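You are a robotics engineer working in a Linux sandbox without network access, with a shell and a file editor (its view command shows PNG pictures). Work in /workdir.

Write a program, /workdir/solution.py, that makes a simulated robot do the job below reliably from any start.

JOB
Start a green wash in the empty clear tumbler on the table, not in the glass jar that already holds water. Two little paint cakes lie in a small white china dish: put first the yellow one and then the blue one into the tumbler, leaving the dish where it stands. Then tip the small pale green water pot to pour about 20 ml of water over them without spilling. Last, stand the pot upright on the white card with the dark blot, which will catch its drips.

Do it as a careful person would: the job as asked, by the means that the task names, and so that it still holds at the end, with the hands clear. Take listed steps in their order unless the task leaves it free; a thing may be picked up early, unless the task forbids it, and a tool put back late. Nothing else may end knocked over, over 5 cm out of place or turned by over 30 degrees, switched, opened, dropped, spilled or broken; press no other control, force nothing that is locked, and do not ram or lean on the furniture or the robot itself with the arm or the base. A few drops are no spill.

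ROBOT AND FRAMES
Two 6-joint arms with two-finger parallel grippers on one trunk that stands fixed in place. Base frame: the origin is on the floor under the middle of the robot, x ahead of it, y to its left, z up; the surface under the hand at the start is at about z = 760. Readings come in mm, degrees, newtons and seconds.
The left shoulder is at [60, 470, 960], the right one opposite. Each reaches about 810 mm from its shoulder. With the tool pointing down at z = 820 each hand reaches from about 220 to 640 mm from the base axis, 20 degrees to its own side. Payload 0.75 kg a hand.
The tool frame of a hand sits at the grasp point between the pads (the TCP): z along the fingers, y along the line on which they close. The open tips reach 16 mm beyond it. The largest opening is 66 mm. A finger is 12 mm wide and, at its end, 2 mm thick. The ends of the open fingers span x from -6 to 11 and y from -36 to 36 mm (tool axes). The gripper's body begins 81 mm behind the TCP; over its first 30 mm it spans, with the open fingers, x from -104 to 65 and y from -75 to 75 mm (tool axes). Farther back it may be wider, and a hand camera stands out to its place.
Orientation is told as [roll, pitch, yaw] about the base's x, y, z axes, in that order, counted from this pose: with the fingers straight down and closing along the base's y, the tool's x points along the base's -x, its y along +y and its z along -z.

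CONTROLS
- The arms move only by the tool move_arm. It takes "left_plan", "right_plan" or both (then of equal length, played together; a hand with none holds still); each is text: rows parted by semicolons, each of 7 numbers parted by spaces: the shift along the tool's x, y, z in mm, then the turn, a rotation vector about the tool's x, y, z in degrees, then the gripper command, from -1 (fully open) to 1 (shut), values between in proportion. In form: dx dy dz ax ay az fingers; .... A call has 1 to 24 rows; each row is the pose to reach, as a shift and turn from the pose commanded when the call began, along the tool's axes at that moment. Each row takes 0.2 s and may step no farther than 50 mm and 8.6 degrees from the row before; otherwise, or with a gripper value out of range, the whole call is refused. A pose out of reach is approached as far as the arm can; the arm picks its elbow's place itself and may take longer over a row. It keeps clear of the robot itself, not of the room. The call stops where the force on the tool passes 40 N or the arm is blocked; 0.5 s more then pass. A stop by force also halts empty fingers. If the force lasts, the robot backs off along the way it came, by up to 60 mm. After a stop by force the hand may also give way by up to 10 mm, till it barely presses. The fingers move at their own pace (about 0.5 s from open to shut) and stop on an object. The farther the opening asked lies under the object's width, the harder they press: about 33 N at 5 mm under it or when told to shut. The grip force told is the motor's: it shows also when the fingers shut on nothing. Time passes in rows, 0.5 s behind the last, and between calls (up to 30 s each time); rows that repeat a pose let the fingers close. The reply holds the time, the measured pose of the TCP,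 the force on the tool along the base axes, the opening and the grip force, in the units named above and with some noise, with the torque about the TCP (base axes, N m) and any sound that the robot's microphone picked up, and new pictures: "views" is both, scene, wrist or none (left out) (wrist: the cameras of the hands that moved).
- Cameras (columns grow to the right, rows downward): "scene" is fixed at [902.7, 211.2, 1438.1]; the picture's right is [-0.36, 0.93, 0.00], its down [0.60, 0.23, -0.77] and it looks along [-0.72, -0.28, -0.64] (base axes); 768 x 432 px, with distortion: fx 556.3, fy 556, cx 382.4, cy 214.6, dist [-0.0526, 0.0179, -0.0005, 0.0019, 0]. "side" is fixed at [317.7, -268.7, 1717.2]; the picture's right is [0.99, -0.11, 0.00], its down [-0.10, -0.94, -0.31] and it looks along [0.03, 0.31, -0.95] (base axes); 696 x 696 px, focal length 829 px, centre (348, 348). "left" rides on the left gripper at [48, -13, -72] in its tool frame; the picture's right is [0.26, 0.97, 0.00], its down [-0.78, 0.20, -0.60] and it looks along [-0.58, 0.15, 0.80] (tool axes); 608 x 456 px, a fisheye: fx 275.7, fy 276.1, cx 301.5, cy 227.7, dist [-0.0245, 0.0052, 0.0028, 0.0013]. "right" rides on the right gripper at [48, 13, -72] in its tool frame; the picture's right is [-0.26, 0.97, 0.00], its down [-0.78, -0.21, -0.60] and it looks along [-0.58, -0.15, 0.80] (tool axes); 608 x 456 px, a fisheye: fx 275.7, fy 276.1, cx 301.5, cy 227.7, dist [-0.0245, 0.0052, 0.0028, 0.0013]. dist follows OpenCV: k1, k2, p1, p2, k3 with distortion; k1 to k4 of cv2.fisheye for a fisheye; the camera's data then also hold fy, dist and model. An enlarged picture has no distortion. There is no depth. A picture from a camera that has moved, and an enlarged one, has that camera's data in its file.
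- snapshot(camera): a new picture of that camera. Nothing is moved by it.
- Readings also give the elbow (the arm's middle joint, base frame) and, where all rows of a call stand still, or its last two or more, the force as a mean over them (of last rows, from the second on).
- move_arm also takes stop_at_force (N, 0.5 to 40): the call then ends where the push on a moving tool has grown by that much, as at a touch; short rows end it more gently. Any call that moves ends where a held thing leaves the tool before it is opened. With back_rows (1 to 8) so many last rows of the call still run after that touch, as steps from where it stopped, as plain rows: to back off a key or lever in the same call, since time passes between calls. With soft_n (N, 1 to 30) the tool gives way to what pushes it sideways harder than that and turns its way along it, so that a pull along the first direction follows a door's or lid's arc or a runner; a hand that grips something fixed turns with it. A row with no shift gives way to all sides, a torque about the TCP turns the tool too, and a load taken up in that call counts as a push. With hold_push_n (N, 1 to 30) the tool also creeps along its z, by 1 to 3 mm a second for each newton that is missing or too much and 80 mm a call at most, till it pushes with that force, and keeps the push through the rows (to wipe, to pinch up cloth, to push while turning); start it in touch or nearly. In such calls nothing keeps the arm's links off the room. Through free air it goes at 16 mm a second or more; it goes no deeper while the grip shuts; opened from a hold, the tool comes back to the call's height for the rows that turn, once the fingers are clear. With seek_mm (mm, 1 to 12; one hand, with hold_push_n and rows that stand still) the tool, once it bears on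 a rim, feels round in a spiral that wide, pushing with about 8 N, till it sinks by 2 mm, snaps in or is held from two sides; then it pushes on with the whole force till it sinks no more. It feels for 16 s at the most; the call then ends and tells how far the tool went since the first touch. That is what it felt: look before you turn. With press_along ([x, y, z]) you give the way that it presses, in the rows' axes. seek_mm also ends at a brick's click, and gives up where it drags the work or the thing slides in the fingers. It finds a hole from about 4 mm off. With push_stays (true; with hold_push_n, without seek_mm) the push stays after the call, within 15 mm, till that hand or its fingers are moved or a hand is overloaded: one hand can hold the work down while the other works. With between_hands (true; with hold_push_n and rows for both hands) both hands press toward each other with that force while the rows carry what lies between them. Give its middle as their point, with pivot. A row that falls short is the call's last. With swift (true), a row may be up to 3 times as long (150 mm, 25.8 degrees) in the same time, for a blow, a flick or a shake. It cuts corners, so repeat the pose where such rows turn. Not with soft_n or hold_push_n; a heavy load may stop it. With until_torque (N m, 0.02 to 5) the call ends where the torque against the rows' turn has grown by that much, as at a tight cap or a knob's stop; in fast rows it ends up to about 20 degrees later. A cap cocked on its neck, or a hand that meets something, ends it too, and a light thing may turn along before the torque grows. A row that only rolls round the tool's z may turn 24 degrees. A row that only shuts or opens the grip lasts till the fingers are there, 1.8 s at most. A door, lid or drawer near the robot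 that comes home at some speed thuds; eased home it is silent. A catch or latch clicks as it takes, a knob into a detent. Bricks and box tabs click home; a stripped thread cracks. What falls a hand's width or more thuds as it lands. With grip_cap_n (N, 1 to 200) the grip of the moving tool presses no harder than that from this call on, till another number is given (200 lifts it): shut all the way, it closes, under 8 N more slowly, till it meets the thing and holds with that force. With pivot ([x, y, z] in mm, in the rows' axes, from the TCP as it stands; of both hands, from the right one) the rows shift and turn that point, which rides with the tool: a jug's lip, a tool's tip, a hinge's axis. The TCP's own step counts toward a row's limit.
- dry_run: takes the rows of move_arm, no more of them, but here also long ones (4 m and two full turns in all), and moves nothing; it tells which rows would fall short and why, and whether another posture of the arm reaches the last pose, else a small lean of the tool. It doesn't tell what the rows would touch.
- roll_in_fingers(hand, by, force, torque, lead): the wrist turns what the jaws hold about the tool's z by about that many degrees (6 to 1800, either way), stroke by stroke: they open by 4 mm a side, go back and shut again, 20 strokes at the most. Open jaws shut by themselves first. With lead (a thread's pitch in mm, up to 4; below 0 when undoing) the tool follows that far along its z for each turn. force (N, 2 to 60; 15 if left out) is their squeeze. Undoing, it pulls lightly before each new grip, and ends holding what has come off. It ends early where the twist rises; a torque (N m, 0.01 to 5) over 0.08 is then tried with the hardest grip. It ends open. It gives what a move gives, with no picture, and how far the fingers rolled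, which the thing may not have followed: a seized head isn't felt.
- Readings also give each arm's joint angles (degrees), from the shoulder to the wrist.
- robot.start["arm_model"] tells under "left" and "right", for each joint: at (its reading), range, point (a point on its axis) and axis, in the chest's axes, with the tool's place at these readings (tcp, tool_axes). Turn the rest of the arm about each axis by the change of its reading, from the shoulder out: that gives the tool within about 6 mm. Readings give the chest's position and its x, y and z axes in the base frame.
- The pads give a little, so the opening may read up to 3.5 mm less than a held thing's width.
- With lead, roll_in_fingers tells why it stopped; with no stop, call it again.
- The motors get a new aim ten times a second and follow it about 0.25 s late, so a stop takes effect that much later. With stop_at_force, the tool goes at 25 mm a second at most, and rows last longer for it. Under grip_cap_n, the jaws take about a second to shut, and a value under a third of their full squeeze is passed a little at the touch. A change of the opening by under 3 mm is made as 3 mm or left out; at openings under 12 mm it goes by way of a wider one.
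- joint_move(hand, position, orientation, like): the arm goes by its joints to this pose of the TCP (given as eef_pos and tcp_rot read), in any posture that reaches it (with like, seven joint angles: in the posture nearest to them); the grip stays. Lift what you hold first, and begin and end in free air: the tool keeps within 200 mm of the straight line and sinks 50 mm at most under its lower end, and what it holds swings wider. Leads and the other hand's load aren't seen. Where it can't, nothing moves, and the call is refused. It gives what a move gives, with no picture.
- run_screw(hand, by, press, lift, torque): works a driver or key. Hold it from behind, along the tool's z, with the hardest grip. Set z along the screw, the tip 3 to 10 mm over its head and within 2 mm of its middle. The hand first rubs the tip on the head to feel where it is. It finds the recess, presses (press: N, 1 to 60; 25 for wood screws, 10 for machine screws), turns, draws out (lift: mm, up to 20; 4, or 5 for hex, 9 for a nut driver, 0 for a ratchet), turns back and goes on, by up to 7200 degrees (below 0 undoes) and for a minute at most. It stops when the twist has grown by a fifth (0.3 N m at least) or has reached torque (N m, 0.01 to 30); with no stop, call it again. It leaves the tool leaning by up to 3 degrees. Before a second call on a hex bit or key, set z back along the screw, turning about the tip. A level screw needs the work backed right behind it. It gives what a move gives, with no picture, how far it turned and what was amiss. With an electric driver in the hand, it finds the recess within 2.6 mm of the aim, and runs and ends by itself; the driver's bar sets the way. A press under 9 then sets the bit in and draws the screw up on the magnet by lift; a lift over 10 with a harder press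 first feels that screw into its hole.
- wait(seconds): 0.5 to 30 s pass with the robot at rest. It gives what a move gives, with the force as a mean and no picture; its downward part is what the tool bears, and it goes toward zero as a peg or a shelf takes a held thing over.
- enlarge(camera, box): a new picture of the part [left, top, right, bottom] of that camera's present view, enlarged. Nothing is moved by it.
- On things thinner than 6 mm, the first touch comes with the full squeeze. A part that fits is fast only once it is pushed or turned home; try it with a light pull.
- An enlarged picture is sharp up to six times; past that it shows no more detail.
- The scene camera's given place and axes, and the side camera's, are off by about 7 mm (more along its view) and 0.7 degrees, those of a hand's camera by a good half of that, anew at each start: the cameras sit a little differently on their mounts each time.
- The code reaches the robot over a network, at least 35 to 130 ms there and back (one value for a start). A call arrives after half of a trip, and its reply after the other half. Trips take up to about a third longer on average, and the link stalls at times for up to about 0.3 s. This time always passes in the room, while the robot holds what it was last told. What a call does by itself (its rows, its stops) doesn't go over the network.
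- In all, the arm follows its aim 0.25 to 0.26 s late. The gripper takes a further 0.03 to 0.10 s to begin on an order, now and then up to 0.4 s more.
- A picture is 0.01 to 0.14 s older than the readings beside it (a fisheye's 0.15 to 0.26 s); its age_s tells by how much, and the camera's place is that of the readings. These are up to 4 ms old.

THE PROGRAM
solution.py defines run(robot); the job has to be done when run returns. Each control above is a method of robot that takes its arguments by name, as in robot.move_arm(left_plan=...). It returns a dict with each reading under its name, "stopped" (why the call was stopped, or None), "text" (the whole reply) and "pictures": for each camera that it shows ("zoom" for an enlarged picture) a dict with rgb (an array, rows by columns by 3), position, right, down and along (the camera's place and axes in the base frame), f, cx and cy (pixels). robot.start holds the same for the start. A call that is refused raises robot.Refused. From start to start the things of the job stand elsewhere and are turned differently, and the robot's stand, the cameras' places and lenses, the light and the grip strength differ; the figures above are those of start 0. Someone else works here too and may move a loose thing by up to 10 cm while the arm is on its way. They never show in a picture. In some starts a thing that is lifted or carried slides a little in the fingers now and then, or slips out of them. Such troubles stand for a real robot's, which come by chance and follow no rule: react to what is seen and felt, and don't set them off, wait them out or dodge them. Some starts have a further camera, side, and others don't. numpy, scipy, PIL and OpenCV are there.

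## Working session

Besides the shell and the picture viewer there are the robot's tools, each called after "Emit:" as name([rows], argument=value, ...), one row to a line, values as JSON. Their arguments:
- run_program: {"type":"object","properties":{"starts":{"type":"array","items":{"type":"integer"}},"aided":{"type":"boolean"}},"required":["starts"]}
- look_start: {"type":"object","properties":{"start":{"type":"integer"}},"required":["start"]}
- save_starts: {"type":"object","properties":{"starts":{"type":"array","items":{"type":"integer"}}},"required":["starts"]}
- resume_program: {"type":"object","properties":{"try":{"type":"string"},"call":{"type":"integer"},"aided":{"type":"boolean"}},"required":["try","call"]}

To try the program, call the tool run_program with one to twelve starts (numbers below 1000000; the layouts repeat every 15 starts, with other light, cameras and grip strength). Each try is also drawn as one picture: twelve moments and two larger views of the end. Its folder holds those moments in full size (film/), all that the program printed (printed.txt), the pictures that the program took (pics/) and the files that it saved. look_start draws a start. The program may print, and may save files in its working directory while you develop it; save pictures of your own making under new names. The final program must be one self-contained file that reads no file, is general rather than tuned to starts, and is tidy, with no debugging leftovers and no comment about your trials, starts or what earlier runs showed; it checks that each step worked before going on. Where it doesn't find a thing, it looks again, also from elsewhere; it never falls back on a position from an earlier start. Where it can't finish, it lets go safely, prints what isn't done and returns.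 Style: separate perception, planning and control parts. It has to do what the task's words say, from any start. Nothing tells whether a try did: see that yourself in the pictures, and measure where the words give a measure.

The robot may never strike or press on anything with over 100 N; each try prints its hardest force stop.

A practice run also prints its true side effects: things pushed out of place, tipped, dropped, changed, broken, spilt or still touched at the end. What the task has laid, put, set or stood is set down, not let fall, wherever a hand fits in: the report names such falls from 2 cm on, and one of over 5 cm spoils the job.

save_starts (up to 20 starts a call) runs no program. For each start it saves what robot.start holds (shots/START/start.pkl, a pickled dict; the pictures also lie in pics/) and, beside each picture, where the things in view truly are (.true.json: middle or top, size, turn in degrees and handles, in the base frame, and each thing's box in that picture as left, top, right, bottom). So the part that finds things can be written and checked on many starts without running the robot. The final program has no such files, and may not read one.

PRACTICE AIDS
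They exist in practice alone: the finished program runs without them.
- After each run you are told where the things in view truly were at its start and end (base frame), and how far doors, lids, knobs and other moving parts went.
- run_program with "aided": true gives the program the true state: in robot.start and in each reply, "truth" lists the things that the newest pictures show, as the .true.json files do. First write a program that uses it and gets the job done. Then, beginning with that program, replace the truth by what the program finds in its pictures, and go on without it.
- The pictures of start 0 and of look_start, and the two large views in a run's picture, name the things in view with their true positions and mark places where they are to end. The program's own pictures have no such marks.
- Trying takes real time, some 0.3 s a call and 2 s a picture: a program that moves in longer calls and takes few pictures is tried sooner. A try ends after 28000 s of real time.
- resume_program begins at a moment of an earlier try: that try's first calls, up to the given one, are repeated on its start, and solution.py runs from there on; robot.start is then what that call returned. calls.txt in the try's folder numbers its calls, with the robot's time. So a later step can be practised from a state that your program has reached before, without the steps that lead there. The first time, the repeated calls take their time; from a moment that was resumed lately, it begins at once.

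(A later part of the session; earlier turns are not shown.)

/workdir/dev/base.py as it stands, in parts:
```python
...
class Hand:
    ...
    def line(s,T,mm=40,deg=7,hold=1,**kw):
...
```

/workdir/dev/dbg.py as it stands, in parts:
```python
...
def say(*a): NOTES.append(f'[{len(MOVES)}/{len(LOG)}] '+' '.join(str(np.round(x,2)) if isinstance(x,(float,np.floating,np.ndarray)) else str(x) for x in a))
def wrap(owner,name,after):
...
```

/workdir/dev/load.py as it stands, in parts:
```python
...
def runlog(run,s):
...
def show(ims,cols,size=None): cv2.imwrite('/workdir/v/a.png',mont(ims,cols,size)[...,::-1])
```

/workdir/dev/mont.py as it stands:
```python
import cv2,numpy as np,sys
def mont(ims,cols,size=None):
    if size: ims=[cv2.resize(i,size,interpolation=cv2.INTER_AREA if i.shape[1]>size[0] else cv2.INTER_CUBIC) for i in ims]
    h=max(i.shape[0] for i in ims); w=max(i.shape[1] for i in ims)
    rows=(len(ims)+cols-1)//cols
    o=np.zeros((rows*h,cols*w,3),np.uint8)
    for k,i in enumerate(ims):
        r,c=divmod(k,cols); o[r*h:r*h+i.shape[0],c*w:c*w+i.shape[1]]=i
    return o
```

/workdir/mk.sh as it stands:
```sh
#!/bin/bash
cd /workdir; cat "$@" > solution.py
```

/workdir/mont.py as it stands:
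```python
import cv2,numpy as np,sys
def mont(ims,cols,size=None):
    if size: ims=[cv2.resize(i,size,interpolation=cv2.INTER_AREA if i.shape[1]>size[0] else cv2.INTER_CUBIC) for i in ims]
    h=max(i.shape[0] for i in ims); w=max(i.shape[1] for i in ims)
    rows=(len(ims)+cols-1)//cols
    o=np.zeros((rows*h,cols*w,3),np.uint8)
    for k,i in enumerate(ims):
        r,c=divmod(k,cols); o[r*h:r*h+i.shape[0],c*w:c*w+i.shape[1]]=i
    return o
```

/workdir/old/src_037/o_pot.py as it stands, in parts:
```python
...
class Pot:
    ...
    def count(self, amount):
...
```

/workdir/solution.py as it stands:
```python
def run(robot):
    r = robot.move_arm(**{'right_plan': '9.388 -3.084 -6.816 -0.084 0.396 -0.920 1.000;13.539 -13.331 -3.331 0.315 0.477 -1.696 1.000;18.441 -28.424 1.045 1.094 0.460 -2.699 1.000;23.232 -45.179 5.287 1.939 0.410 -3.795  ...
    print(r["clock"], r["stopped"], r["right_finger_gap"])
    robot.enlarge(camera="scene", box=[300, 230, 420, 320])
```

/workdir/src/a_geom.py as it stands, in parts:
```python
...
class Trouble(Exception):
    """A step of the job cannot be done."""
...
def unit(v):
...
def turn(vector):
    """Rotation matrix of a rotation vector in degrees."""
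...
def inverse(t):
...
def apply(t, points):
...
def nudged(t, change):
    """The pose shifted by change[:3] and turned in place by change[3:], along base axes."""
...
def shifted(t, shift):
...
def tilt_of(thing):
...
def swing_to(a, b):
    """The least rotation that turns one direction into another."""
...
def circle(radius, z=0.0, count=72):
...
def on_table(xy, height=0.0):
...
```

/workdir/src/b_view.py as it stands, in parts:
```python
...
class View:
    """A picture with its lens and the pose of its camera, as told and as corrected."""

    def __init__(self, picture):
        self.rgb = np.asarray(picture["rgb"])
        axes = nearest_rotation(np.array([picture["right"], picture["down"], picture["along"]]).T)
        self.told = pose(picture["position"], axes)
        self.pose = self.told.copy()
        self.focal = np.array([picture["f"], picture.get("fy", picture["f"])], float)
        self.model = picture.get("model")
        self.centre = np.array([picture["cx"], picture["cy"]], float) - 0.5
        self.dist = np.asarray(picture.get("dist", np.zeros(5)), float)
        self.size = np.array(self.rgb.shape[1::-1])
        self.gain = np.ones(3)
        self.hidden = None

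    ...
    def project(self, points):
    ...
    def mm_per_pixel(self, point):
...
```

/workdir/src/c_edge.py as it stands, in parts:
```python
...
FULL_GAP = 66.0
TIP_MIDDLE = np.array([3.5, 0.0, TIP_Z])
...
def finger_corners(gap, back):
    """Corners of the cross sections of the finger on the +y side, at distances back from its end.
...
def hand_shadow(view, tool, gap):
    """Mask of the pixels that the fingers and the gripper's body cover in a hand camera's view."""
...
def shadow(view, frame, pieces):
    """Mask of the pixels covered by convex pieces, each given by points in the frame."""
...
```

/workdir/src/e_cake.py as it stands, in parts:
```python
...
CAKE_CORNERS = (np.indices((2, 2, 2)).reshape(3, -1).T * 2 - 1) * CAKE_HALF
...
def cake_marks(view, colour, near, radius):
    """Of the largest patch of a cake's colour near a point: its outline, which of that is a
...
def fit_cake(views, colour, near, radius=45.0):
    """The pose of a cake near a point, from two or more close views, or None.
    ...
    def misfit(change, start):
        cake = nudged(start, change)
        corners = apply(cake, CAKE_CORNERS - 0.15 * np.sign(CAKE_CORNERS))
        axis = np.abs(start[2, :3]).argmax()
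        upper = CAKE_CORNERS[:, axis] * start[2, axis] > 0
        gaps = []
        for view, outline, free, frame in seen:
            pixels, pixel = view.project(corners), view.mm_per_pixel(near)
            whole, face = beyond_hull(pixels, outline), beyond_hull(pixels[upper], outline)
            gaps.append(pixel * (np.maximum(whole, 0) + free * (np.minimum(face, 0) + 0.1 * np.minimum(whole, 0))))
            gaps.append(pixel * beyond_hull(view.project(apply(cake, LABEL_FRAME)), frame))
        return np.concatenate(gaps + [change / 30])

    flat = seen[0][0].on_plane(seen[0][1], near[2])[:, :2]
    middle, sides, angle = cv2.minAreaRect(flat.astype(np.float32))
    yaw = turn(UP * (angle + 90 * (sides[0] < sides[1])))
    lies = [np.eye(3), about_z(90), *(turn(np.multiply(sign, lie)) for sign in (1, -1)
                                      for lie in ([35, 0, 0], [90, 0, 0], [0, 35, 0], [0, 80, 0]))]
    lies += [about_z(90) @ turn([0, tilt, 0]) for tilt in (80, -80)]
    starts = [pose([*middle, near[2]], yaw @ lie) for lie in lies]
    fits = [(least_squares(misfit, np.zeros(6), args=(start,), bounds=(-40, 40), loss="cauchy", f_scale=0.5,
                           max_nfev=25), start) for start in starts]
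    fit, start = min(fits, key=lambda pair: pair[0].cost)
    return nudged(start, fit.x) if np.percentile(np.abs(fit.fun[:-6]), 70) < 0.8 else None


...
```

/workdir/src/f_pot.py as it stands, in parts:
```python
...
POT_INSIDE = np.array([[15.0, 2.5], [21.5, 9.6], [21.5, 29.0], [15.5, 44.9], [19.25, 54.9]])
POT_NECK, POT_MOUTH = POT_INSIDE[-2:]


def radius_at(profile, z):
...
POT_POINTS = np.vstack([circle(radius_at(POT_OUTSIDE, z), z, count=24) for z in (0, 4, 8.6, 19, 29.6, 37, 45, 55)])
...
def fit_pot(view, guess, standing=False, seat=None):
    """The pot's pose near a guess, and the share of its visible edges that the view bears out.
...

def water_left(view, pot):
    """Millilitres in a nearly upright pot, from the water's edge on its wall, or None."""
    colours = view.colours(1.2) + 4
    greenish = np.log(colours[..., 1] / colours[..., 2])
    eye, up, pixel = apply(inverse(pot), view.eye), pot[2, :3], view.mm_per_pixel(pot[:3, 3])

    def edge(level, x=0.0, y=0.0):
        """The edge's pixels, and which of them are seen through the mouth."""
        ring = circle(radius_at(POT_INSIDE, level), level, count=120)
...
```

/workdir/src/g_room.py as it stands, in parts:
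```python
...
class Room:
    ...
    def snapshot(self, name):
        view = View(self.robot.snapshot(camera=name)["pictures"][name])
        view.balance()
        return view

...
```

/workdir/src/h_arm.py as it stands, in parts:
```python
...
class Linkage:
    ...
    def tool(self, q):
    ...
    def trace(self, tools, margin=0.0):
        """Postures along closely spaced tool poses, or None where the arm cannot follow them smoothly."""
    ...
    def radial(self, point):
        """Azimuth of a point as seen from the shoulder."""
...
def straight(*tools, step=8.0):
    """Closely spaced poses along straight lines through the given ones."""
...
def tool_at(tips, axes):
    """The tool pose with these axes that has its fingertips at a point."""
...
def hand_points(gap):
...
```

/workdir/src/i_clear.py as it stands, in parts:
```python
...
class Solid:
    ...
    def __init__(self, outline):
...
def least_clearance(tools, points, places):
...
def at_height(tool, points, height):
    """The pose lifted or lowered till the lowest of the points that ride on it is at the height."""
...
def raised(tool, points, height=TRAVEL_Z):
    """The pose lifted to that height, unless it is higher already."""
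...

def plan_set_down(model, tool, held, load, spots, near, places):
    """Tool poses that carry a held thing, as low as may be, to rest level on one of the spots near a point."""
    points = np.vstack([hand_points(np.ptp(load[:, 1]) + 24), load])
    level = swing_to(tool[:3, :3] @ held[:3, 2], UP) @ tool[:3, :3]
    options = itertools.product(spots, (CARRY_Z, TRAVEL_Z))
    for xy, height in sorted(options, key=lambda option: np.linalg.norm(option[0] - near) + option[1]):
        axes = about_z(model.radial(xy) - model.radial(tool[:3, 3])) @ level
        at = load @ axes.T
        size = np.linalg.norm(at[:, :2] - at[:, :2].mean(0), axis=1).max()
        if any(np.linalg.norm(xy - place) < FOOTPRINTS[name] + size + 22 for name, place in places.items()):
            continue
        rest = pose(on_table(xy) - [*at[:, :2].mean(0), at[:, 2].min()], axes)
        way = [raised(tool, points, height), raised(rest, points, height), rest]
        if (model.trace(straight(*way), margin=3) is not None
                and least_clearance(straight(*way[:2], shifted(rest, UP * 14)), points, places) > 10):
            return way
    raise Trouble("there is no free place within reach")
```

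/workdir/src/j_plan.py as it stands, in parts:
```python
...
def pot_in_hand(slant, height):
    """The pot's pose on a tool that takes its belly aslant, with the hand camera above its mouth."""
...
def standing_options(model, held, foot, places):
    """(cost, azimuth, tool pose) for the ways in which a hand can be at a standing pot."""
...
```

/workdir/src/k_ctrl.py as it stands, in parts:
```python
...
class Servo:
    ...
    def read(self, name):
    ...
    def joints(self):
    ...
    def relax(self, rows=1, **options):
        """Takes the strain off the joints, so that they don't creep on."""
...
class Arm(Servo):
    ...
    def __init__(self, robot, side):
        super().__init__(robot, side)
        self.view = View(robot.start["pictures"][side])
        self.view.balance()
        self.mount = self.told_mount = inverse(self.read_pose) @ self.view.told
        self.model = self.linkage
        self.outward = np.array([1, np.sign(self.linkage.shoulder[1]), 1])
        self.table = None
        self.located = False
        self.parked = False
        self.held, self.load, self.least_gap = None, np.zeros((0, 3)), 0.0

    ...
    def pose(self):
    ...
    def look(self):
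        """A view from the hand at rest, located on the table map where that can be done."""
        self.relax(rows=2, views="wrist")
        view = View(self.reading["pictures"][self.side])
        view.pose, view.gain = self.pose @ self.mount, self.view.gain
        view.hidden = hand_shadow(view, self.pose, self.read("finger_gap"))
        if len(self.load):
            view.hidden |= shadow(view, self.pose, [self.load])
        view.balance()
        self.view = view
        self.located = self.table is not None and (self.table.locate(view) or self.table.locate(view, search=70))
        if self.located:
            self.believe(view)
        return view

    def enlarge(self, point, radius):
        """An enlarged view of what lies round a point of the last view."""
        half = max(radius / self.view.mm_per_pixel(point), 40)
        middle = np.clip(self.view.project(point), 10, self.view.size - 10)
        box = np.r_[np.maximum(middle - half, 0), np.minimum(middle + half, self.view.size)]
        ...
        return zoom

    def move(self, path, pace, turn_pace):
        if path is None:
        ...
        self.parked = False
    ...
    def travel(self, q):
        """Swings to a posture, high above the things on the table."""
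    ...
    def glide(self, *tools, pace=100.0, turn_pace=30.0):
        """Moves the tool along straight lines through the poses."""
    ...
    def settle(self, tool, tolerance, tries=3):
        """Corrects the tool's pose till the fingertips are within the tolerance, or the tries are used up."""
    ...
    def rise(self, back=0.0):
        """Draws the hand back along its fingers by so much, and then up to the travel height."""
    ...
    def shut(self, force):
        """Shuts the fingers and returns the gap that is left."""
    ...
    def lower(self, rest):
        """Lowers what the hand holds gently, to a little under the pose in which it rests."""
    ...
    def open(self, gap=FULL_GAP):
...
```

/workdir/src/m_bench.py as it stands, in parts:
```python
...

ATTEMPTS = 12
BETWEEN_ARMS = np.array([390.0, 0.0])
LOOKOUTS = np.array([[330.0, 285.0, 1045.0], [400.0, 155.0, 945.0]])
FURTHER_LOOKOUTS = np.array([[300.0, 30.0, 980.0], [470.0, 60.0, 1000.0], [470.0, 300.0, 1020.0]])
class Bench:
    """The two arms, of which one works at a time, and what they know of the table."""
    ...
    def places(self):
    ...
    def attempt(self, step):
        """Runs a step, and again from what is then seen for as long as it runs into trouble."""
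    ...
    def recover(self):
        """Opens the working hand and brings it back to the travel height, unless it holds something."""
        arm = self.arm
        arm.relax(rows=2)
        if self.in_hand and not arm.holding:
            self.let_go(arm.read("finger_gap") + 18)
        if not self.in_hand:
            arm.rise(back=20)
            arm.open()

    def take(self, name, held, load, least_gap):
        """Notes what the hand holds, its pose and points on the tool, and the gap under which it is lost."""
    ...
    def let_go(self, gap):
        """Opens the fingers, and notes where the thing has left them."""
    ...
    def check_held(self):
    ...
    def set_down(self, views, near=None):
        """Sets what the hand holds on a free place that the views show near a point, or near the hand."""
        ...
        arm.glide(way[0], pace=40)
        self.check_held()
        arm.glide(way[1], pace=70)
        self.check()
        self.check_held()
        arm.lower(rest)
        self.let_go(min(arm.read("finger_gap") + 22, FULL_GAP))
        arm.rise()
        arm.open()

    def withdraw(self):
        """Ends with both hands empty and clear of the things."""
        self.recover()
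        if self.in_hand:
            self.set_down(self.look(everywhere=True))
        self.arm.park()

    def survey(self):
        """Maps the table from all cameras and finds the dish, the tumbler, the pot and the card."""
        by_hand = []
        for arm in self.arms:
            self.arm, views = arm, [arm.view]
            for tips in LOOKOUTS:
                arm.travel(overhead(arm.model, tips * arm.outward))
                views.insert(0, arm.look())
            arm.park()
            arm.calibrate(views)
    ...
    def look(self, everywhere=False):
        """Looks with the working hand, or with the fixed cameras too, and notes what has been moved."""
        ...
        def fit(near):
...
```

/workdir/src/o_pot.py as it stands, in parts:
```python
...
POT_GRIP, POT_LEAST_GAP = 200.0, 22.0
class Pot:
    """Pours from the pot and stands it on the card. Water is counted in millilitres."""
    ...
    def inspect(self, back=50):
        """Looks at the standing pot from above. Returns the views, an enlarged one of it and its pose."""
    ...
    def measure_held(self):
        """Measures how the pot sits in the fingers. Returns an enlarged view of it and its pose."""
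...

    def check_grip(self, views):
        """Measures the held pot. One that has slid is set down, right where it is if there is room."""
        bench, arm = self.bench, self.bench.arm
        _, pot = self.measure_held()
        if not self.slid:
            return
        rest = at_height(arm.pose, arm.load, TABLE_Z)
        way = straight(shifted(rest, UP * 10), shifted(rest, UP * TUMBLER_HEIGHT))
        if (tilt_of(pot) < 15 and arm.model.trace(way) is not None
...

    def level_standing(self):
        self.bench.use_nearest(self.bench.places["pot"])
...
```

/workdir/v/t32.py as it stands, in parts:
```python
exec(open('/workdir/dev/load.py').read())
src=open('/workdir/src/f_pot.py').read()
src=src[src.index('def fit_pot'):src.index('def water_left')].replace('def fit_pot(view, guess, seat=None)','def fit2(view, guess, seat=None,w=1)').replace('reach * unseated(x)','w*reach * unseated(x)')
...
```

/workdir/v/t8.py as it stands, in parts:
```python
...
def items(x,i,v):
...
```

```bash
cd /workdir && grep -n "def finger_corners" -A14 src/c_edge.py; grep -n "def tool_at" -A4 src/h_arm.py; grep -n "def shows" -A10 src/b_view.py; grep -n "^def \|^class " src/b_view.py; python3 - <<'E'
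p='src/f_pot.py'; s=open(p).read()
s=s.replace('''def water_left(view, pot):''','''def fit_caught_pot(views, tool):
    """The pose of a pot that hangs by its wall from the shut fingertips, or None."""
    corners = apply(tool, finger_corners(0, [0]).reshape(-1, 3))
    pinch, closing, fits = corners[corners[:, 2].argmin()], unit(tool[:3, 1] * [1, 1, 0]), []
    for side, swing in itertools.product((1, -1), (-20, 0, 20)):
        axes = turn(closing * swing) @ turn(np.cross(side * closing, UP) * LIP_FLARE)
        guess = pose(pinch, axes) @ pose(-side * closing * POT_MOUTH[0] - UP * POT_MOUTH[1])
        fits += [fit_pot(view, guess) for view in views]
    pot, support = max(fits, key=lambda fit: fit[1])
    gaps = pinch - apply(pot, circle(*POT_MOUTH))
    gap = gaps[np.linalg.norm(gaps, axis=1).argmin()]
    return shifted(pot, gap) if support > 0.45 and np.linalg.norm(gap) < 20 else None


def water_left(view, pot):''')
s=s.replace('''POT_NECK, POT_MOUTH = POT_INSIDE[-2:]
''','''POT_NECK, POT_MOUTH = POT_INSIDE[-2:]
LIP_FLARE = 18.0
''')
open(p,'w').write(s)

p='src/k_ctrl.py'; s=open(p).read()
old=s[s.index("    def enlarge(self, point, radius):"):s.index("    def move(self, path")]
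new='''    def enlarge(self, point, radius, view=None):
        """An enlarged view of what lies round a point of a camera's last view; by default that of the hand's."""
        view = view or self.view
        half = max(radius / view.mm_per_pixel(point), 40)
        middle = np.clip(view.project(point), 10, view.size - 10)
        box = np.r_[np.maximum(middle - half, 0), np.minimum(middle + half, view.size)]
        zoom = View(self.robot.enlarge(camera=view.camera, box=[int(n) for n in box]), "zoom")
        zoom.pose, zoom.gain = view.pose @ inverse(view.told) @ zoom.told, view.gain
        zoom.hidden = hand_shadow(zoom, self.view.pose @ inverse(self.mount), self.read("finger_gap"))
        return zoom

'''
s=s.replace(old,new)
s=s.replace('View(robot.start["pictures"][side])','View(robot.start, side)').replace('View(self.reading["pictures"][self.side])','View(self.reading, self.side)')
open(p,'w').write(s)
p='src/g_room.py'; s=open(p).read()
s=s.replace('View(self.robot.snapshot(camera=name)["pictures"][name])','View(self.robot.snapshot(camera=name), name)')
open(p,'w').write(s)
p='src/b_view.py'; s=open(p).read()
s=s.replace('''    def __init__(self, picture):
        self.rgb = np.asarray(picture["rgb"])''','''    def __init__(self, reply, camera):
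        picture = reply["pictures"][camera]
        self.camera, self.rgb = camera, np.asarray(picture["rgb"])''')
open(p,'w').write(s)

p='src/m_bench.py'; s=open(p).read()
s=s.replace('''ATTEMPTS = 12
''','''ATTEMPTS = 12
SHUT_GAP = 1.2
''')
s=s.replace('''        arm.relax(rows=2)
        if self.in_hand and not arm.holding:
''','''        arm.relax(rows=2)
        if self.in_hand == "pot" and not arm.holding and arm.read("finger_gap") > SHUT_GAP:
            self.stand_caught_pot()
        if self.in_hand and not arm.holding:
''')
s=s.replace('''    def take(self, name, held, load, least_gap):''','''    def stand_caught_pot(self):
        """Sets down a pot that has been caught by its wall as it slipped: it hangs askew and would topple."""
        arm, views = self.arm, self.look(everywhere=True)
        pot = fit_caught_pot([arm.enlarge(apply(arm.pose, TIP_MIDDLE), 75, view) for view in views], arm.pose)
        if pot is not None:
            held = inverse(arm.pose) @ pot
            self.take("pot", held, apply(held, POT_POINTS), SHUT_GAP)
            self.set_back(views)

    def take(self, name, held, load, least_gap):''')
s=s.replace('''        self.check_held()
        arm.lower(rest)
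        self.let_go(min(arm.read("finger_gap") + 22, FULL_GAP))
        arm.rise()
        arm.open()
''','''        self.check_held()
        self.leave_at(rest)

    def set_back(self, views):
        """Levels what the hand holds and sets it down: right where it is if there is room, or else nearby."""
        arm = self.arm
        level = tool_at(apply(arm.pose, TIP_MIDDLE), level_axes(arm.pose, arm.held))
        rest = at_height(level, arm.load, TABLE_Z)
        way = straight(shifted(rest, UP * 10), shifted(rest, UP * TUMBLER_HEIGHT))
        points = np.vstack([hand_points(self.release_gap), arm.load])
        if arm.model.trace(way) is None or least_clearance(way, points, self.places) < 7:
            return self.set_down(views)
        arm.glide(level, pace=40, turn_pace=20)
        self.leave_at(rest)

    @property
    def release_gap(self):
        return min(self.arm.read("finger_gap") + 22, FULL_GAP)

    def leave_at(self, rest):
        self.arm.lower(rest)
        self.let_go(self.release_gap)
        self.arm.rise()
        self.arm.open()
''')
open(p,'w').write(s)

p='src/i_clear.py'; s=open(p).read()
s=s.replace('''def plan_set_down(''','''def level_axes(tool, held):
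    """The tool's axes, swung till what it holds is level."""
    return swing_to(tool[:3, :3] @ held[:3, 2], UP) @ tool[:3, :3]


def plan_set_down(''')
s=s.replace('''    level = swing_to(tool[:3, :3] @ held[:3, 2], UP) @ tool[:3, :3]
    options''','''    options''').replace("model.radial(tool[:3, 3])) @ level\n","model.radial(tool[:3, 3])) @ level_axes(tool, held)\n")
open(p,'w').write(s)

p='src/o_pot.py'; s=open(p).read()
old=s[s.index("    def check_grip(self, views):"):s.index("    def level_standing")]
new='''    def check_grip(self, views):
        """Measures the held pot. One that has slid is set down, to be taken anew."""
        self.measure_held()
        if self.slid:
            self.bench.set_back(views)
            raise Trouble("the pot has slid too far in the fingers")

'''
open(p,'w').write(s.replace(old,new))
E
grep -n "View(" src/*.py; awk 'length>120' src/*.py
cat > dev/pinch.py <<'E'

# ---- deliberate pinches of the pot's wall (dev only)
wrap(None,'fit_caught_pot',lambda r,v,t:say('CAUGHT',None if r is None else (r[:3,3],r[:3,2],round(tilt_of(r),1))))
def _run(robot):
    bench=Bench(robot); pot=Pot(bench); bench.attempt(bench.survey)
    w=pot.level_standing(); arm=bench.arm
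    for side,swing,bite,lift in [(1,0,3,11),(-1,15,3,12),(1,-15,5,14),(-1,-12,6,30),(1,14,4,12),(-1,0,3,11)]:
        pot.inspect(); held=pot_in_hand(41,27); xy=bench.places['pot']
        opts=standing_options(arm.model,held,on_table(xy,40),{k:v for k,v in bench.places.items()})
        axes=opts[0][2][:3,:3]
        low=(finger_corners(0,[0]).reshape(-1,3)-TIP_MIDDLE)@axes.T; low=low[low[:,2].argmin()]
        tips=on_table(xy,55-bite)+side*19.5*axes[:,1]-low
        grip=tool_at(tips,axes); arm.gap=20
        arm.travel(arm.model.joints(raised(grip,arm.points),margin=-4)); arm.glide(shifted(grip,UP*20)); arm.look()
        arm.glide(grip,pace=30); arm.settle(grip,1.0); g=arm.shut(200)
        up=tool_at(tips+UP*lift,turn(axes[:,1]*swing)@axes); arm.glide(up,pace=30)
        bench.take('pot',held,apply(held,POT_POINTS),POT_LEAST_GAP); g2=arm.read('finger_gap'); n=len(NOTES)
        try: bench.recover(); w2=bench.attempt(pot.level_standing)
        except Trouble as t: print(side,swing,'gap',g,g2,'LOST',t); return
        print(side,swing,bite,'gap',g,g2,[l.split('CAUGHT')[1][-6:] for l in NOTES[n:] if 'CAUGHT' in l],'lost ml',round(w-w2,1),'off',np.linalg.norm(bench.places['pot']-xy).round()); w=w2
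    bench.withdraw()
E
sed -i 's/^wrap(Arm,.enlarge.,lambda r,a,\*x:keep(.zoom.,r,side=a.side))/wrap(Arm,"enlarge",lambda r,a,*x:keep("zoom",r,side=a.side,tool=a.pose,gap=a.read("finger_gap")))/' dev/dbg.py; ./mk.sh src/*.py dev/dbg.py dev/pinch.py; python3 -m py_compile solution.py
```

```text
37:def finger_corners(gap, back):
38-    """Corners of the cross sections of the finger on the +y side, at distances back from its end.
39-
40-    Shape [distances, 4, 3] in the tool frame: -x inside, +x inside, +x outside, -x outside.
41-    """
42-    d = np.asarray(back, float)
43-    low, high = -1.2 - 0.39 * np.minimum(d, 66), 8.2 + 0.205 * d + np.clip(d - 50, 0, 9)
44-    inside, outside = gap / 2 + 0.105 * d, gap / 2 + np.minimum(1.8 + 0.46 * d, 25.0)
45-    return np.stack([np.c_[x, y, TIP_Z - d] for x, y in
46-                     ((low, inside), (high, inside), (high, outside), (low, outside))], 1)
47-
48-
49-def fingertip_outline(gap):
50-    """Points along the fingertips' outline as the hand camera sees it, and the way that it runs."""
51-    corners = finger_corners(gap, np.linspace(0, 24, 9))
99:def tool_at(tips, axes):
100-    """The tool pose with these axes that has its fingertips at a point."""
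101-    return pose(tips - axes @ TIP_MIDDLE, axes)
102-
103-
82:    def shows(self, pixels, margin=2):
83-        """Which pixels lie inside the picture and aren't covered by the camera's own hand."""
84-        ok = np.all((pixels >= margin) & (pixels <= self.size - 1 - margin), axis=-1)
85-        if self.model == "fisheye":
86-            ok &= np.linalg.norm(pixels - self.centre, axis=-1) < 0.48 * self.size[0]
87-        if self.hidden is not None:
88-            at = np.clip(np.round(pixels), 0, self.size - 1).astype(int)
89-            ok &= ~self.hidden[at[..., 1], at[..., 0]]
90-        return ok
91-
92-    def mm_per_pixel(self, point):
8:def blur(image, sigma):
12:def sample(image, pixels):
18:class View:
108:class Sheet:
135:def grain(view):
152:def match_grain(first, second, search, step):
170:def peak_offset(three):
176:def rays_to(camera, xy):
180:def table_hits(cameras, rays):
186:class TableMap:
232:def adjust_views(views, by_hand):
268:def map_table(fixed, by_hand):
src/g_room.py:24:        view = View(self.robot.snapshot(camera=name), name)
src/k_ctrl.py:106:        self.view = View(robot.start, side)
src/k_ctrl.py:143:        view = View(self.reading, self.side)
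src/k_ctrl.py:161:        zoom = View(self.robot.enlarge(camera=view.camera, box=[int(n) for n in box]), "zoom")
```

Emit:
run_program(starts=[77,1,9])

```text
start 77: the program ran to its end; ended at 348 s after 218 calls; force stops 0; side effects: none; picture: runs/048_start77/film.png
truly, at the start (base frame, mm): lemon yellow cake middle [370.0, 151.0, 768.0], turned -90.0 degrees; spare rinsing glass middle [338.0, 45.0, 806.0], turned -76.0 degrees; cobalt blue cake middle [381.0, 140.0, 776.0], turned -92.0 degrees; celadon water pot middle [440.0, -54.0, 787.0], turned -117.0 degrees; blotted card middle [351.0, -229.0, 761.0], turned 147.0 degrees; china tinting dish middle [375.0, 150.0, 772.0], turned -90.0 degrees; quill pen middle [534.0, 189.0, 763.0], turned -91.0 degrees; brown pencil stub middle [546.0, 183.0, 762.0], turned -92.0 degrees; fine red brush middle [559.0, 189.0, 761.0], turned -91.0 degrees; dip pen middle [575.0, 178.0, 764.0], turned -90.0 degrees; trial card middle [579.0, -185.0, 761.0], turned -94.0 degrees; embosser lever middle [567.0, -460.0, 969.0], turned to -0.0 degrees (shut 0.0, open 50.0); slant palette middle [626.0, 183.0, 772.0], turned -90.0 degrees; gilt ink stick middle [624.0, 103.0, 764.0], turned -90.0 degrees; gamboge lump middle [636.0, 170.0, 776.0], turned -90.0 degrees; right ribbon tab middle [628.0, 116.0, 763.0], turned to -1.0 degrees (shut 0.0, open 50.0)
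truly, at the end (base frame, mm): lemon yellow cake middle [370.0, 151.0, 768.0], turned -90.0 degrees; spare rinsing glass middle [338.0, 45.0, 806.0], turned -76.0 degrees; cobalt blue cake middle [381.0, 140.0, 776.0], turned -92.0 degrees; celadon water pot middle [428.0, -63.0, 787.0], turned -110.0 degrees; blotted card middle [351.0, -229.0, 761.0], turned 147.0 degrees; embosser lever middle [567.0, -460.0, 969.0], turned to -0.0 degrees (shut 0.0, open 50.0); watercolour block middle [532.0, 485.0, 765.0], turned -87.0 degrees; embossing die middle [632.0, -460.0, 817.0], slid to 0.0 (shut 0.0, open 12.0)
truly, parts that move: embosser lever turns from 0 (shut) to 50 (open) degrees: -0 at the start, -0 to -0 on the way, -0 at the end; right ribbon tab turns from 0 (shut) to 50 (open) degrees: -1 at the start, -1 to -1 on the way, -1 at the end; left ribbon tab turns from 0 (shut) to 50 (open) degrees: -0 at the start, -0 to -0 on the way, -0 at the end; embossing die slides from 0 (shut) to 12 (open) mm: 0 at the start, 0 to 0 on the way, 0 at the end
1 0 3 gap 3.7 2.5 ['16.2))'] lost ml 0.0 off 2.0
-1 15 3 gap 2.8 2.1 ['16.7))'] lost ml 0.0 off 11.0
1 -15 5 gap 3.7 3.0 ['19.7))'] lost ml 0.1 off 3.0
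-1 -12 6 gap 3.9 3.9 ['(4.3))'] lost ml -0.1 off 12.0
1 14 4 gap 3.0 2.5 ['18.5))'] lost ml 0.3 off 2.0
-1 0 3 gap 2.3 2.1 ['14.1))'] lost ml -0.3 off 4.0

start 1: the program ran to its end; ended at 360 s after 222 calls; force stops 0; side effects: none; picture: runs/048_start1/film.png
truly, at the start (base frame, mm): lemon yellow cake middle [520.0, 201.0, 768.0], turned -90.0 degrees; spare rinsing glass middle [419.0, 74.0, 806.0], turned 163.0 degrees; cobalt blue cake middle [531.0, 190.0, 776.0], turned -92.0 degrees; celadon water pot middle [530.0, -172.0, 787.0], turned -67.0 degrees; blotted card middle [411.0, -115.0, 761.0], turned 119.0 degrees; china tinting dish middle [525.0, 200.0, 772.0], turned -90.0 degrees
truly, at the end (base frame, mm): lemon yellow cake middle [520.0, 201.0, 768.0], turned -90.0 degrees; spare rinsing glass middle [419.0, 74.0, 806.0], turned 163.0 degrees; cobalt blue cake middle [531.0, 190.0, 776.0], turned -92.0 degrees; celadon water pot middle [533.0, -150.0, 787.0], turned -66.0 degrees; blotted card middle [411.0, -115.0, 761.0], turned 119.0 degrees
truly, parts that move: right ribbon tab turns from 0 (shut) to 50 (open) degrees: -1 at the start, -1 to -1 on the way, -1 at the end; supply drawer slides from 0 (shut) to 320 (open) mm: 0 at the start, 0 to 0 on the way, 0 at the end; embosser lever turns from 0 (shut) to 50 (open) degrees: -0 at the start, -0 to -0 on the way, -0 at the end; embossing die slides from 0 (shut) to 12 (open) mm: 0 at the start, 0 to 0 on the way, 0 at the end
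1 0 3 gap 1.5 2.0 ['14.5))'] lost ml 0.1 off 3.0
-1 15 3 gap 2.1 1.8 ['14.0))'] lost ml 0.0 off 4.0
1 -15 5 gap 3.4 2.5 ['24.2))'] lost ml 0.0 off 2.0
-1 -12 6 gap 3.2 2.2 ['20.2))'] lost ml 0.0 off 6.0
1 14 4 gap 2.9 2.7 ['17.0))'] lost ml 0.0 off 3.0
Trying again: the pot has been moved.
-1 0 3 gap 0.0 0.0 [] lost ml 0.1 off 7.0

start 9: the program ran to its end; ended at 362 s after 222 calls; force stops 0; side effects: none; picture: runs/048_start9/film.png
truly, at the start (base frame, mm): lemon yellow cake middle [470.0, 151.0, 768.0], turned -90.0 degrees; spare rinsing glass middle [400.0, -14.0, 806.0], turned -40.0 degrees; cobalt blue cake middle [480.0, 140.0, 776.0], turned -92.0 degrees; celadon water pot middle [479.0, -122.0, 787.0], turned 24.0 degrees; blotted card middle [372.0, -177.0, 761.0], turned 60.0 degrees; china tinting dish middle [475.0, 150.0, 772.0], turned -90.0 degrees; trial card middle [590.0, -185.0, 761.0], turned -94.0 degrees; quill pen middle [634.0, 189.0, 763.0], turned -91.0 degrees; brown pencil stub middle [646.0, 183.0, 762.0], turned -92.0 degrees
truly, at the end (base frame, mm): lemon yellow cake middle [470.0, 151.0, 768.0], turned -90.0 degrees; spare rinsing glass middle [400.0, -14.0, 806.0], turned -40.0 degrees; cobalt blue cake middle [480.0, 140.0, 776.0], turned -92.0 degrees; celadon water pot middle [454.0, -125.0, 787.0], turned 36.0 degrees; blotted card middle [372.0, -177.0, 761.0], turned 60.0 degrees; embosser lever middle [667.0, -460.0, 969.0], turned to -0.0 degrees (shut 0.0, open 50.0)
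truly, parts that move: right ribbon tab turns from 0 (shut) to 50 (open) degrees: -1 at the start, -1 to -1 on the way, -1 at the end; embosser lever turns from 0 (shut) to 50 (open) degrees: -0 at the start, -0 to -0 on the way, -0 at the end; embossing die slides from 0 (shut) to 12 (open) mm: 0 at the start, 0 to 0 on the way, 0 at the end
1 0 3 gap 4.2 4.2 ['(4.2))'] lost ml 0.1 off 3.0
-1 15 3 gap 3.1 2.6 ['19.2))'] lost ml 0.0 off 6.0
1 -15 5 gap 3.4 2.9 ['23.8))'] lost ml -0.1 off 5.0
-1 -12 6 gap 4.7 3.6 ['17.2))'] lost ml 0.3 off 5.0
1 14 4 gap 4.2 3.9 ['15.3))'] lost ml -0.3 off 4.0
-1 0 3 gap 3.1 2.6 ['15.5))'] lost ml 0.1 off 7.0
```

```bash
cd /workdir && echo "wrap(None,'fit_caught_pot',lambda r,v,t:say('CAUGHT',None if r is None else (r[:3,3],r[:3,2],round(tilt_of(r),1))))" > v/x.txt && sed -i '/^_ref=Room.refresh/{
e cat v/x.txt
}' dev/dbg.py && sed -i '/fit_caught_pot/d' dev/pinch.py && ./mk.sh src/*.py dev/dbg.py && python3 -m py_compile solution.py; grep -h POURED runs/04[1256]_start*/notes.txt | awk '{print $3,$5,$7,$9}' > v/doses.txt; python3 -c "
import numpy as np; d=np.loadtxt('/workdir/v/doses.txt'); np.set_printoptions(precision=1,linewidth=200); print(len(d),d.mean(0),d.std(0)); print(np.sort(d[:,0])); print(np.corrcoef(d.T)[3])"
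```

```text
36 [20.5 34.8 76.4  3.9] [0.8 0.8 1.5 0.8]
[18.6 19.2 19.3 19.4 19.6 19.7 19.7 19.8 19.9 19.9 19.9 20.2 20.3 20.3 20.3 20.4 20.4 20.4 20.4 20.6 20.6 20.6 20.7 20.8 20.8 20.9 21.  21.1 21.1 21.3 21.4 21.6 21.7 21.8 21.8 22.7]
[-0.9  0.4 -0.3  1. ]
```

Emit:
run_program(starts=[77])

```text
start 77: the program ran to its end; ended at 541 s after 291 calls; force stops 0; side effects: none; picture: runs/049_start77/film.png
truly, at the start (base frame, mm): lemon yellow cake middle [370.0, 151.0, 768.0], turned -90.0 degrees; spare rinsing glass middle [338.0, 45.0, 806.0], turned -76.0 degrees; cobalt blue cake middle [381.0, 140.0, 776.0], turned -92.0 degrees; celadon water pot middle [440.0, -54.0, 787.0], turned -117.0 degrees; blotted card middle [351.0, -229.0, 761.0], turned 147.0 degrees; china tinting dish middle [375.0, 150.0, 772.0], turned -90.0 degrees; quill pen middle [534.0, 189.0, 763.0], turned -91.0 degrees; brown pencil stub middle [546.0, 183.0, 762.0], turned -92.0 degrees; fine red brush middle [559.0, 189.0, 761.0], turned -91.0 degrees; dip pen middle [575.0, 178.0, 764.0], turned -90.0 degrees; trial card middle [579.0, -185.0, 761.0], turned -94.0 degrees; embosser lever middle [567.0, -460.0, 969.0], turned to -0.0 degrees (shut 0.0, open 50.0); slant palette middle [626.0, 183.0, 772.0], turned -90.0 degrees; gilt ink stick middle [624.0, 103.0, 764.0], turned -90.0 degrees; gamboge lump middle [636.0, 170.0, 776.0], turned -90.0 degrees; right ribbon tab middle [628.0, 116.0, 763.0], turned to -1.0 degrees (shut 0.0, open 50.0)
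truly, at the end (base frame, mm): lemon yellow cake middle [335.0, 48.0, 776.0], turned -57.0 degrees; spare rinsing glass middle [338.0, 45.0, 806.0], turned -76.0 degrees; cobalt blue cake middle [328.0, 50.0, 784.0], turned -72.0 degrees; celadon water pot middle [351.0, -228.0, 789.0], turned -79.0 degrees; blotted card middle [351.0, -229.0, 761.0], turned 147.0 degrees; embosser lever middle [567.0, -460.0, 969.0], turned to -0.0 degrees (shut 0.0, open 50.0); watercolour block middle [532.0, 485.0, 765.0], turned -87.0 degrees; embossing die middle [632.0, -460.0, 817.0], slid to 0.0 (shut 0.0, open 12.0)
truly, parts that move: embosser lever turns from 0 (shut) to 50 (open) degrees: -0 at the start, -0 to -0 on the way, -0 at the end; right ribbon tab turns from 0 (shut) to 50 (open) degrees: -1 at the start, -1 to -1 on the way, -1 at the end; left ribbon tab turns from 0 (shut) to 50 (open) degrees: -0 at the start, -0 to -0 on the way, -0 at the end; embossing die slides from 0 (shut) to 12 (open) mm: 0 at the start, 0 to 0 on the way, 0 at the end
Trying again: the left arm was stopped: stopped in row 6 (left hand): the held thing left the tool; the commanded pose is now the measured one.
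Trying again: the fingers missed the blue cake.
Trying again: the fingers missed the blue cake.
Trying again: the right arm was stopped: stopped in row 6 (right hand): the held thing left the tool; the commanded pose is now the measured one.
Done: both cakes and about 18 ml of water are in the tumbler, and the pot is on the card.
```

```bash
cd /workdir && grep -E "cake blue|plan grip|shut|TROUBLE|CAUGHT|level|POURED|open [0-9.]+ tips \[3[0-9]{2}\.[0-9]* +-|tip .* to [5-9]" runs/049_start77/notes.txt | sed 's/(np.float64.*) to/to/' | cut -c1-125
```

```text
[15/12] cake blue [379.94 136.62 775.45] long [ 0.03  1.   -0.01] up [0.2  0.01 0.98] 0
[15/12] plan grip [379.73 141.63 773.63] x [-0.03 -1.    0.  ] z [-0.2   0.01 -0.98] 16.0
[20/15] cake blue [379.95 136.64 775.45] long [ 0.03  1.   -0.01] up [0.2  0.   0.98] 0
[24/15] shut 14.7 tips [379.64 139.47 773.42]
[38/22] cake blue None 0
[38/22] plan grip [369.75 146.62 765.87] x [ 0.01  1.   -0.  ] z [-0.05  0.   -1.  ] 16.0
[42/25] cake blue None 0
[47/25] shut 14.7 tips [369.75 146.87 765.88]
[67/40] cake blue [445.48 109.53 763.67] long [-0.01  1.    0.  ] up [0.04 0.   1.  ] 0
[67/40] plan grip [445.4  109.53 761.67] x [ 0.01 -1.    0.  ] z [-0.04 -0.   -1.  ] 16.0
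[72/43] cake blue [445.44 109.52 763.79] long [-0.01  1.   -0.  ] up [0.03 0.   1.  ] 0
[76/43] shut 14.7 tips [444.81 110.74 760.96]
[78/43] TROUBLE the left arm was stopped: stopped in row 6 (left hand): the held thing left the tool; the commanded pose is n
[89/52] cake blue [393.07 106.55 762.54] long [ 0.54  0.69 -0.48] up [-0.05  0.6   0.8 ] 0
[89/52] plan grip [388.15 100.05 766.63] x [ 0.52  0.81 -0.29] z [ 0.17 -0.43 -0.89] 16.0
[93/55] cake blue [393.07 106.55 762.54] long [ 0.54  0.69 -0.48] up [-0.05  0.6   0.8 ] 0
[97/55] shut 0.0 tips [391.79  97.49 771.41]
[98/55] TROUBLE the fingers missed the blue cake
[107/64] cake blue [408.31  92.6  764.73] long [0.69 0.6  0.4 ] up [-0.4  -0.14  0.91] 0
[107/64] plan grip [413.71  97.07 766.47] x [-0.79 -0.57  0.21] z [-0.08 -0.24 -0.97] 16.0
[111/67] cake blue [407.78  92.86 765.97] long [0.7 0.6 0.4] up [-0.41 -0.13  0.9 ] 0
[114/67] shut 0.0 tips [414.75  95.65 768.93]
[115/67] TROUBLE the fingers missed the blue cake
[124/76] cake blue [413.53  83.98 762.56] long [0.8 0.6 0. ] up [-0.15  0.2   0.97] 0
[124/76] plan grip [413.55  83.96 762.33] x [ 0.8   0.59 -0.1 ] z [-0.01 -0.17 -0.99] 16.0
[128/79] cake blue [412.88  84.64 763.6 ] long [ 0.8  0.6 -0. ] up [-0.02  0.03  1.  ] 0
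[133/79] shut 15.2 tips [413.39  84.14 762.59]
[150/89] level 34.08 0
[157/95] shut 46.5 tips [438.94 -46.62 778.02]
[160/99] TROUBLE the right arm was stopped: stopped in row 6 (right hand): the held thing left the tool; the commanded pose i
[162/99] open 17.9 tips [371.3  -29.6  826.45]
[164/99] open 66.0 tips [374.54 -42.11 882.74]
[174/109] shut 46.2 tips [417.03 -39.36 777.15]
[184/121] tip to 77.61 got 77.11 lip [341.27  27.43 875.  ] clock 479.3
[189/125] level 16.39 0
[189/125] POURED 17.69 fill 34.08 tilt 77.49 hb 6.64
```

```bash
cd /workdir && cat > v/t63.py <<'E'
import sys; sys.path.insert(0,'dev')
from load import *
L,k=runlog(49,77)
ims=[]
for n,near in ((55,[393,106,765]),(67,[408,93,765])):
    vs=[l['v'] for l in L[:n] if l['tag']=='zoom'][-3:]; near=np.array(near,float)
    c=fit_cake(vs,'blue',near); print(c[:3,3],apply(c,CAKE_CORNERS)[:,2].min())
    for v in vs:
        im=v.rgb.copy(); m=cake_marks(v,'blue',near,45)
        if m:
            for p in m[0]: cv2.circle(im,tuple(p.astype(int)),1,(255,255,0),-1)
            for p in m[2]: cv2.circle(im,tuple(p.astype(int)),1,(255,0,255),-1)
        px=v.project(apply(c,CAKE_CORNERS))
        for a in range(8):
            for b in range(a):
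                if bin(a^b).count('1')==1: cv2.line(im,tuple(px[a].astype(int)),tuple(px[b].astype(int)),(255,0,0),1)
        ims.append(im)
show(ims,3,(440,440))
E
python3 v/t63.py; cat v/t33.py; python3 v/t33.py 49
```

```text
[393.08 106.54 762.53] 750.6390858500077
[407.78  92.86 765.97] 756.3552070980301
exec(open('/workdir/dev/load.py').read())
import re
# independent re-measure of the water: the standing pot at the end
run=int(sys.argv[1])
for d in sorted(glob.glob(f'/workdir/runs/{run:03d}_start*')):
    s=int(d.split('start')[-1]); L,k=runlog(run,s); N=open(d+'/notes.txt').read()
    m=re.findall(r'POURED ([\d.]+) fill ([\d.]+)',N)
    if not m: print(s,'no pour'); continue
    m=m[-1]; p=re.findall(r'\[\d+/(\d+)\] pot \[ *([-\d.]+) +([-\d.]+) +760\. *\] tilt 0.0',N)[-1]
    z=L[int(p[0])-1]['v']; pot,sup=fit_pot(z,pose(on_table([float(p[1]),float(p[2])],1.3)),standing=True)
    w=water_left(z,pot); gaps=[x['gap'] for x in k['moves'] if x['gap']>35 and x['gap']<50 and x['stage'] in('pour','put_on_card')]
    print(s,'program',m[0],'| standing',w and round(float(m[1])-w,1),'sup',round(sup,2),'| gap',min(gaps),max(gaps),'| maxF',max(np.linalg.norm(x['F']) for x in k['moves']).round())
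77 program 17.69 | standing 19.5 sup 0.81 | gap 45.8 46.5 | maxF 26.0
```

View /workdir/v/a.png

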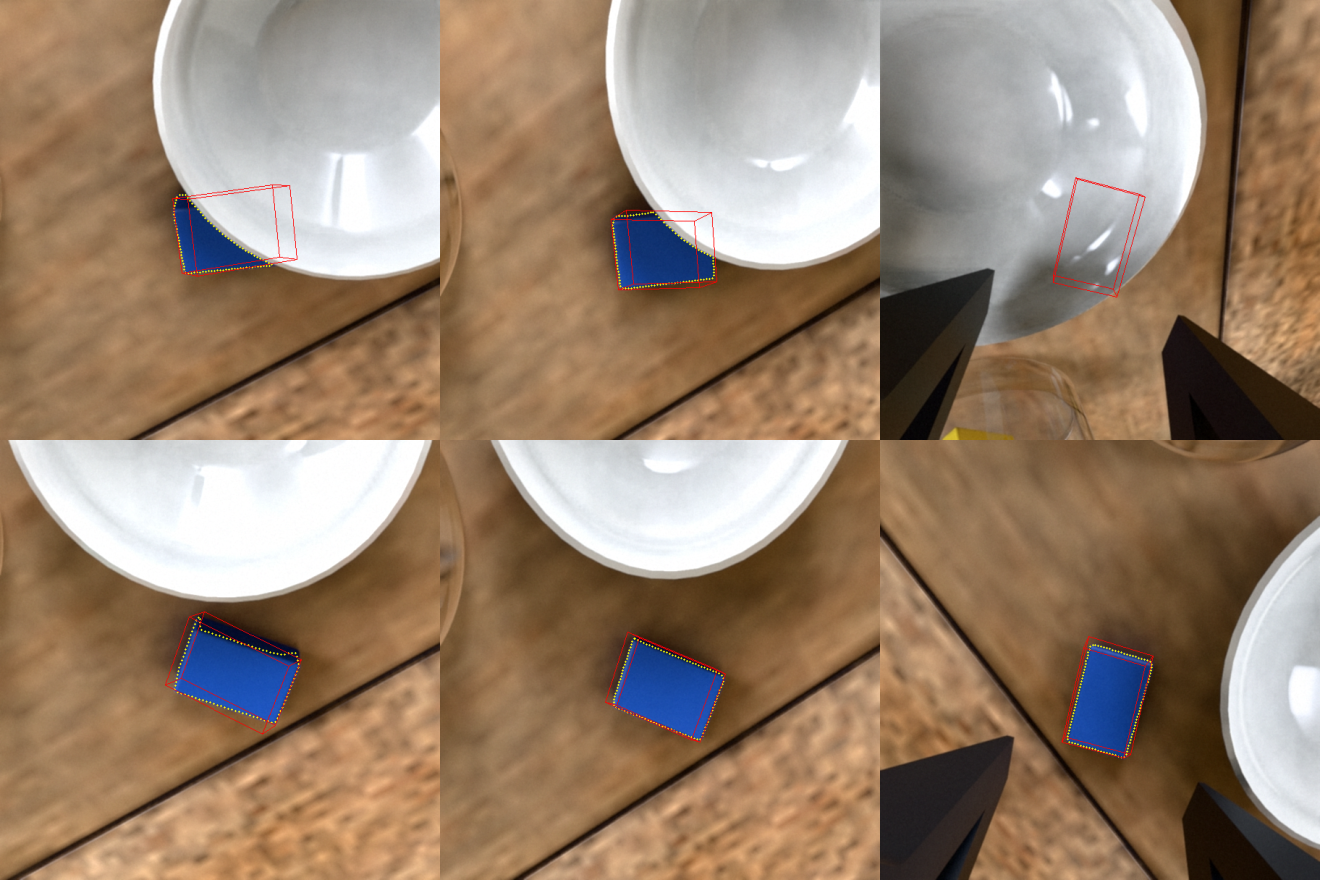

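```bash
cd /workdir && cp src/e_cake.py old/e_cake_049.py && python3 - <<'E'
p='src/e_cake.py'; s=open(p).read()
s=s.replace('''        return np.concatenate(gaps + [change / 30])
''','''        sunk = np.maximum(TABLE_Z - 1 - corners[:, 2], 0)
        return np.concatenate(gaps + [np.repeat(sunk, 8), change / 30])
''')
s=s.replace("np.percentile(np.abs(fit.fun[:-6]), 70) < 0.8","np.percentile(np.abs(fit.fun[:-70]), 70) < 0.8")
open(p,'w').write(s)
E
cat > v/t63.py <<'E'
import sys; sys.path.insert(0,'dev')
from load import *
L,k=runlog(49,77)
for hide in (0,1):
  for n,near in ((55,[393,106,765]),(67,[408,93,765]),(79,[413,84,765])):
    vs=[l['v'] for l in L[:n] if l['tag']=='zoom'][-3:]; near=np.array(near,float)
    if hide:
        for v in vs: v.hidden=v.hidden|shadow(v,pose(on_table([374.6,147.1])),[np.vstack([circle(*r) for r in DISH_OUTLINE[:3]])])
    for m in (2,3):
        c=fit_cake(vs[:m],'blue',near); print(hide,n,m,None if c is None else (c[:3,3],round(tilt_of(c)),apply(c,CAKE_CORNERS)[:,2].min().round(1)))
E
python3 v/t63.py
```

```text
0 55 2 (array([390.71, 107.18, 766.63]), 44, np.float64(757.6))
0 55 3 (array([390.71, 107.18, 766.63]), 44, np.float64(757.6))
0 67 2 (array([408.39,  93.2 , 763.27]), 2, np.float64(758.8))
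0 67 3 (array([407.18,  93.05, 768.18]), 25, np.float64(758.7))
0 79 2 (array([413.02,  84.49, 763.46]), 5, np.float64(758.8))
0 79 3 (array([412.88,  84.64, 763.61]), 2, np.float64(759.3))
1 55 2 (array([391.95, 107.14, 763.95]), 6, np.float64(758.8))
1 55 3 (array([391.95, 107.14, 763.95]), 6, np.float64(758.8))
1 67 2 (array([408.39,  93.2 , 763.27]), 2, np.float64(758.8))
1 67 3 (array([407.18,  93.05, 768.18]), 25, np.float64(758.7))
1 79 2 (array([413.02,  84.49, 763.46]), 5, np.float64(758.8))
1 79 3 (array([412.88,  84.64, 763.61]), 2, np.float64(759.3))
```

```bash
cd /workdir && cat > v/t64.py <<'E'
import sys; sys.path.insert(0,'dev')
from load import *
src=open('src/e_cake.py').read().replace("    fit, start = min(fits,","    FITS[:]=fits\n    fit, start = min(fits,"); FITS=[]; exec(src)
L,k=runlog(49,77)
vs=[l['v'] for l in L[:67] if l['tag']=='zoom'][-3:]; near=np.array([408,93,765.])
print([(len(m[0]),len(m[2])) for m in (cake_marks(v,'blue',near,45) for v in vs)])
for sub in ([0,1,2],[0,2],[1,2]):
    fit_cake([vs[i] for i in sub],'blue',near)
    print(sub,[(round(f.cost,1),round(tilt_of(nudged(s,f.x))),nudged(s,f.x)[2,3].round(1)) for f,s in sorted(FITS,key=lambda p:p[0].cost)[:6]])
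E
python3 v/t64.py | sed 's/np.float64//g'
```

```text
[(97, 0), (106, 0), (106, 0)]
[0, 1, 2] [((5.9), 25, (768.2)), ((9.3), 142, (767.4)), ((9.3), 38, (767.4)), ((10.8), 6, (764.1)), ((11.0), 6, (764.3)), ((11.1), 6, (764.2))]
[0, 2] [((3.6), 141, (767.3)), ((3.6), 39, (767.3)), ((4.1), 25, (768.3)), ((6.4), 3, (764.4)), ((6.6), 18, (767.6)), ((6.7), 4, (764.5))]
[1, 2] [((6.0), 54, (769.7)), ((6.0), 126, (769.7)), ((6.9), 32, (768.6)), ((8.4), 9, (765.0)), ((9.3), 26, (767.6)), ((9.8), 51, (776.5))]
```

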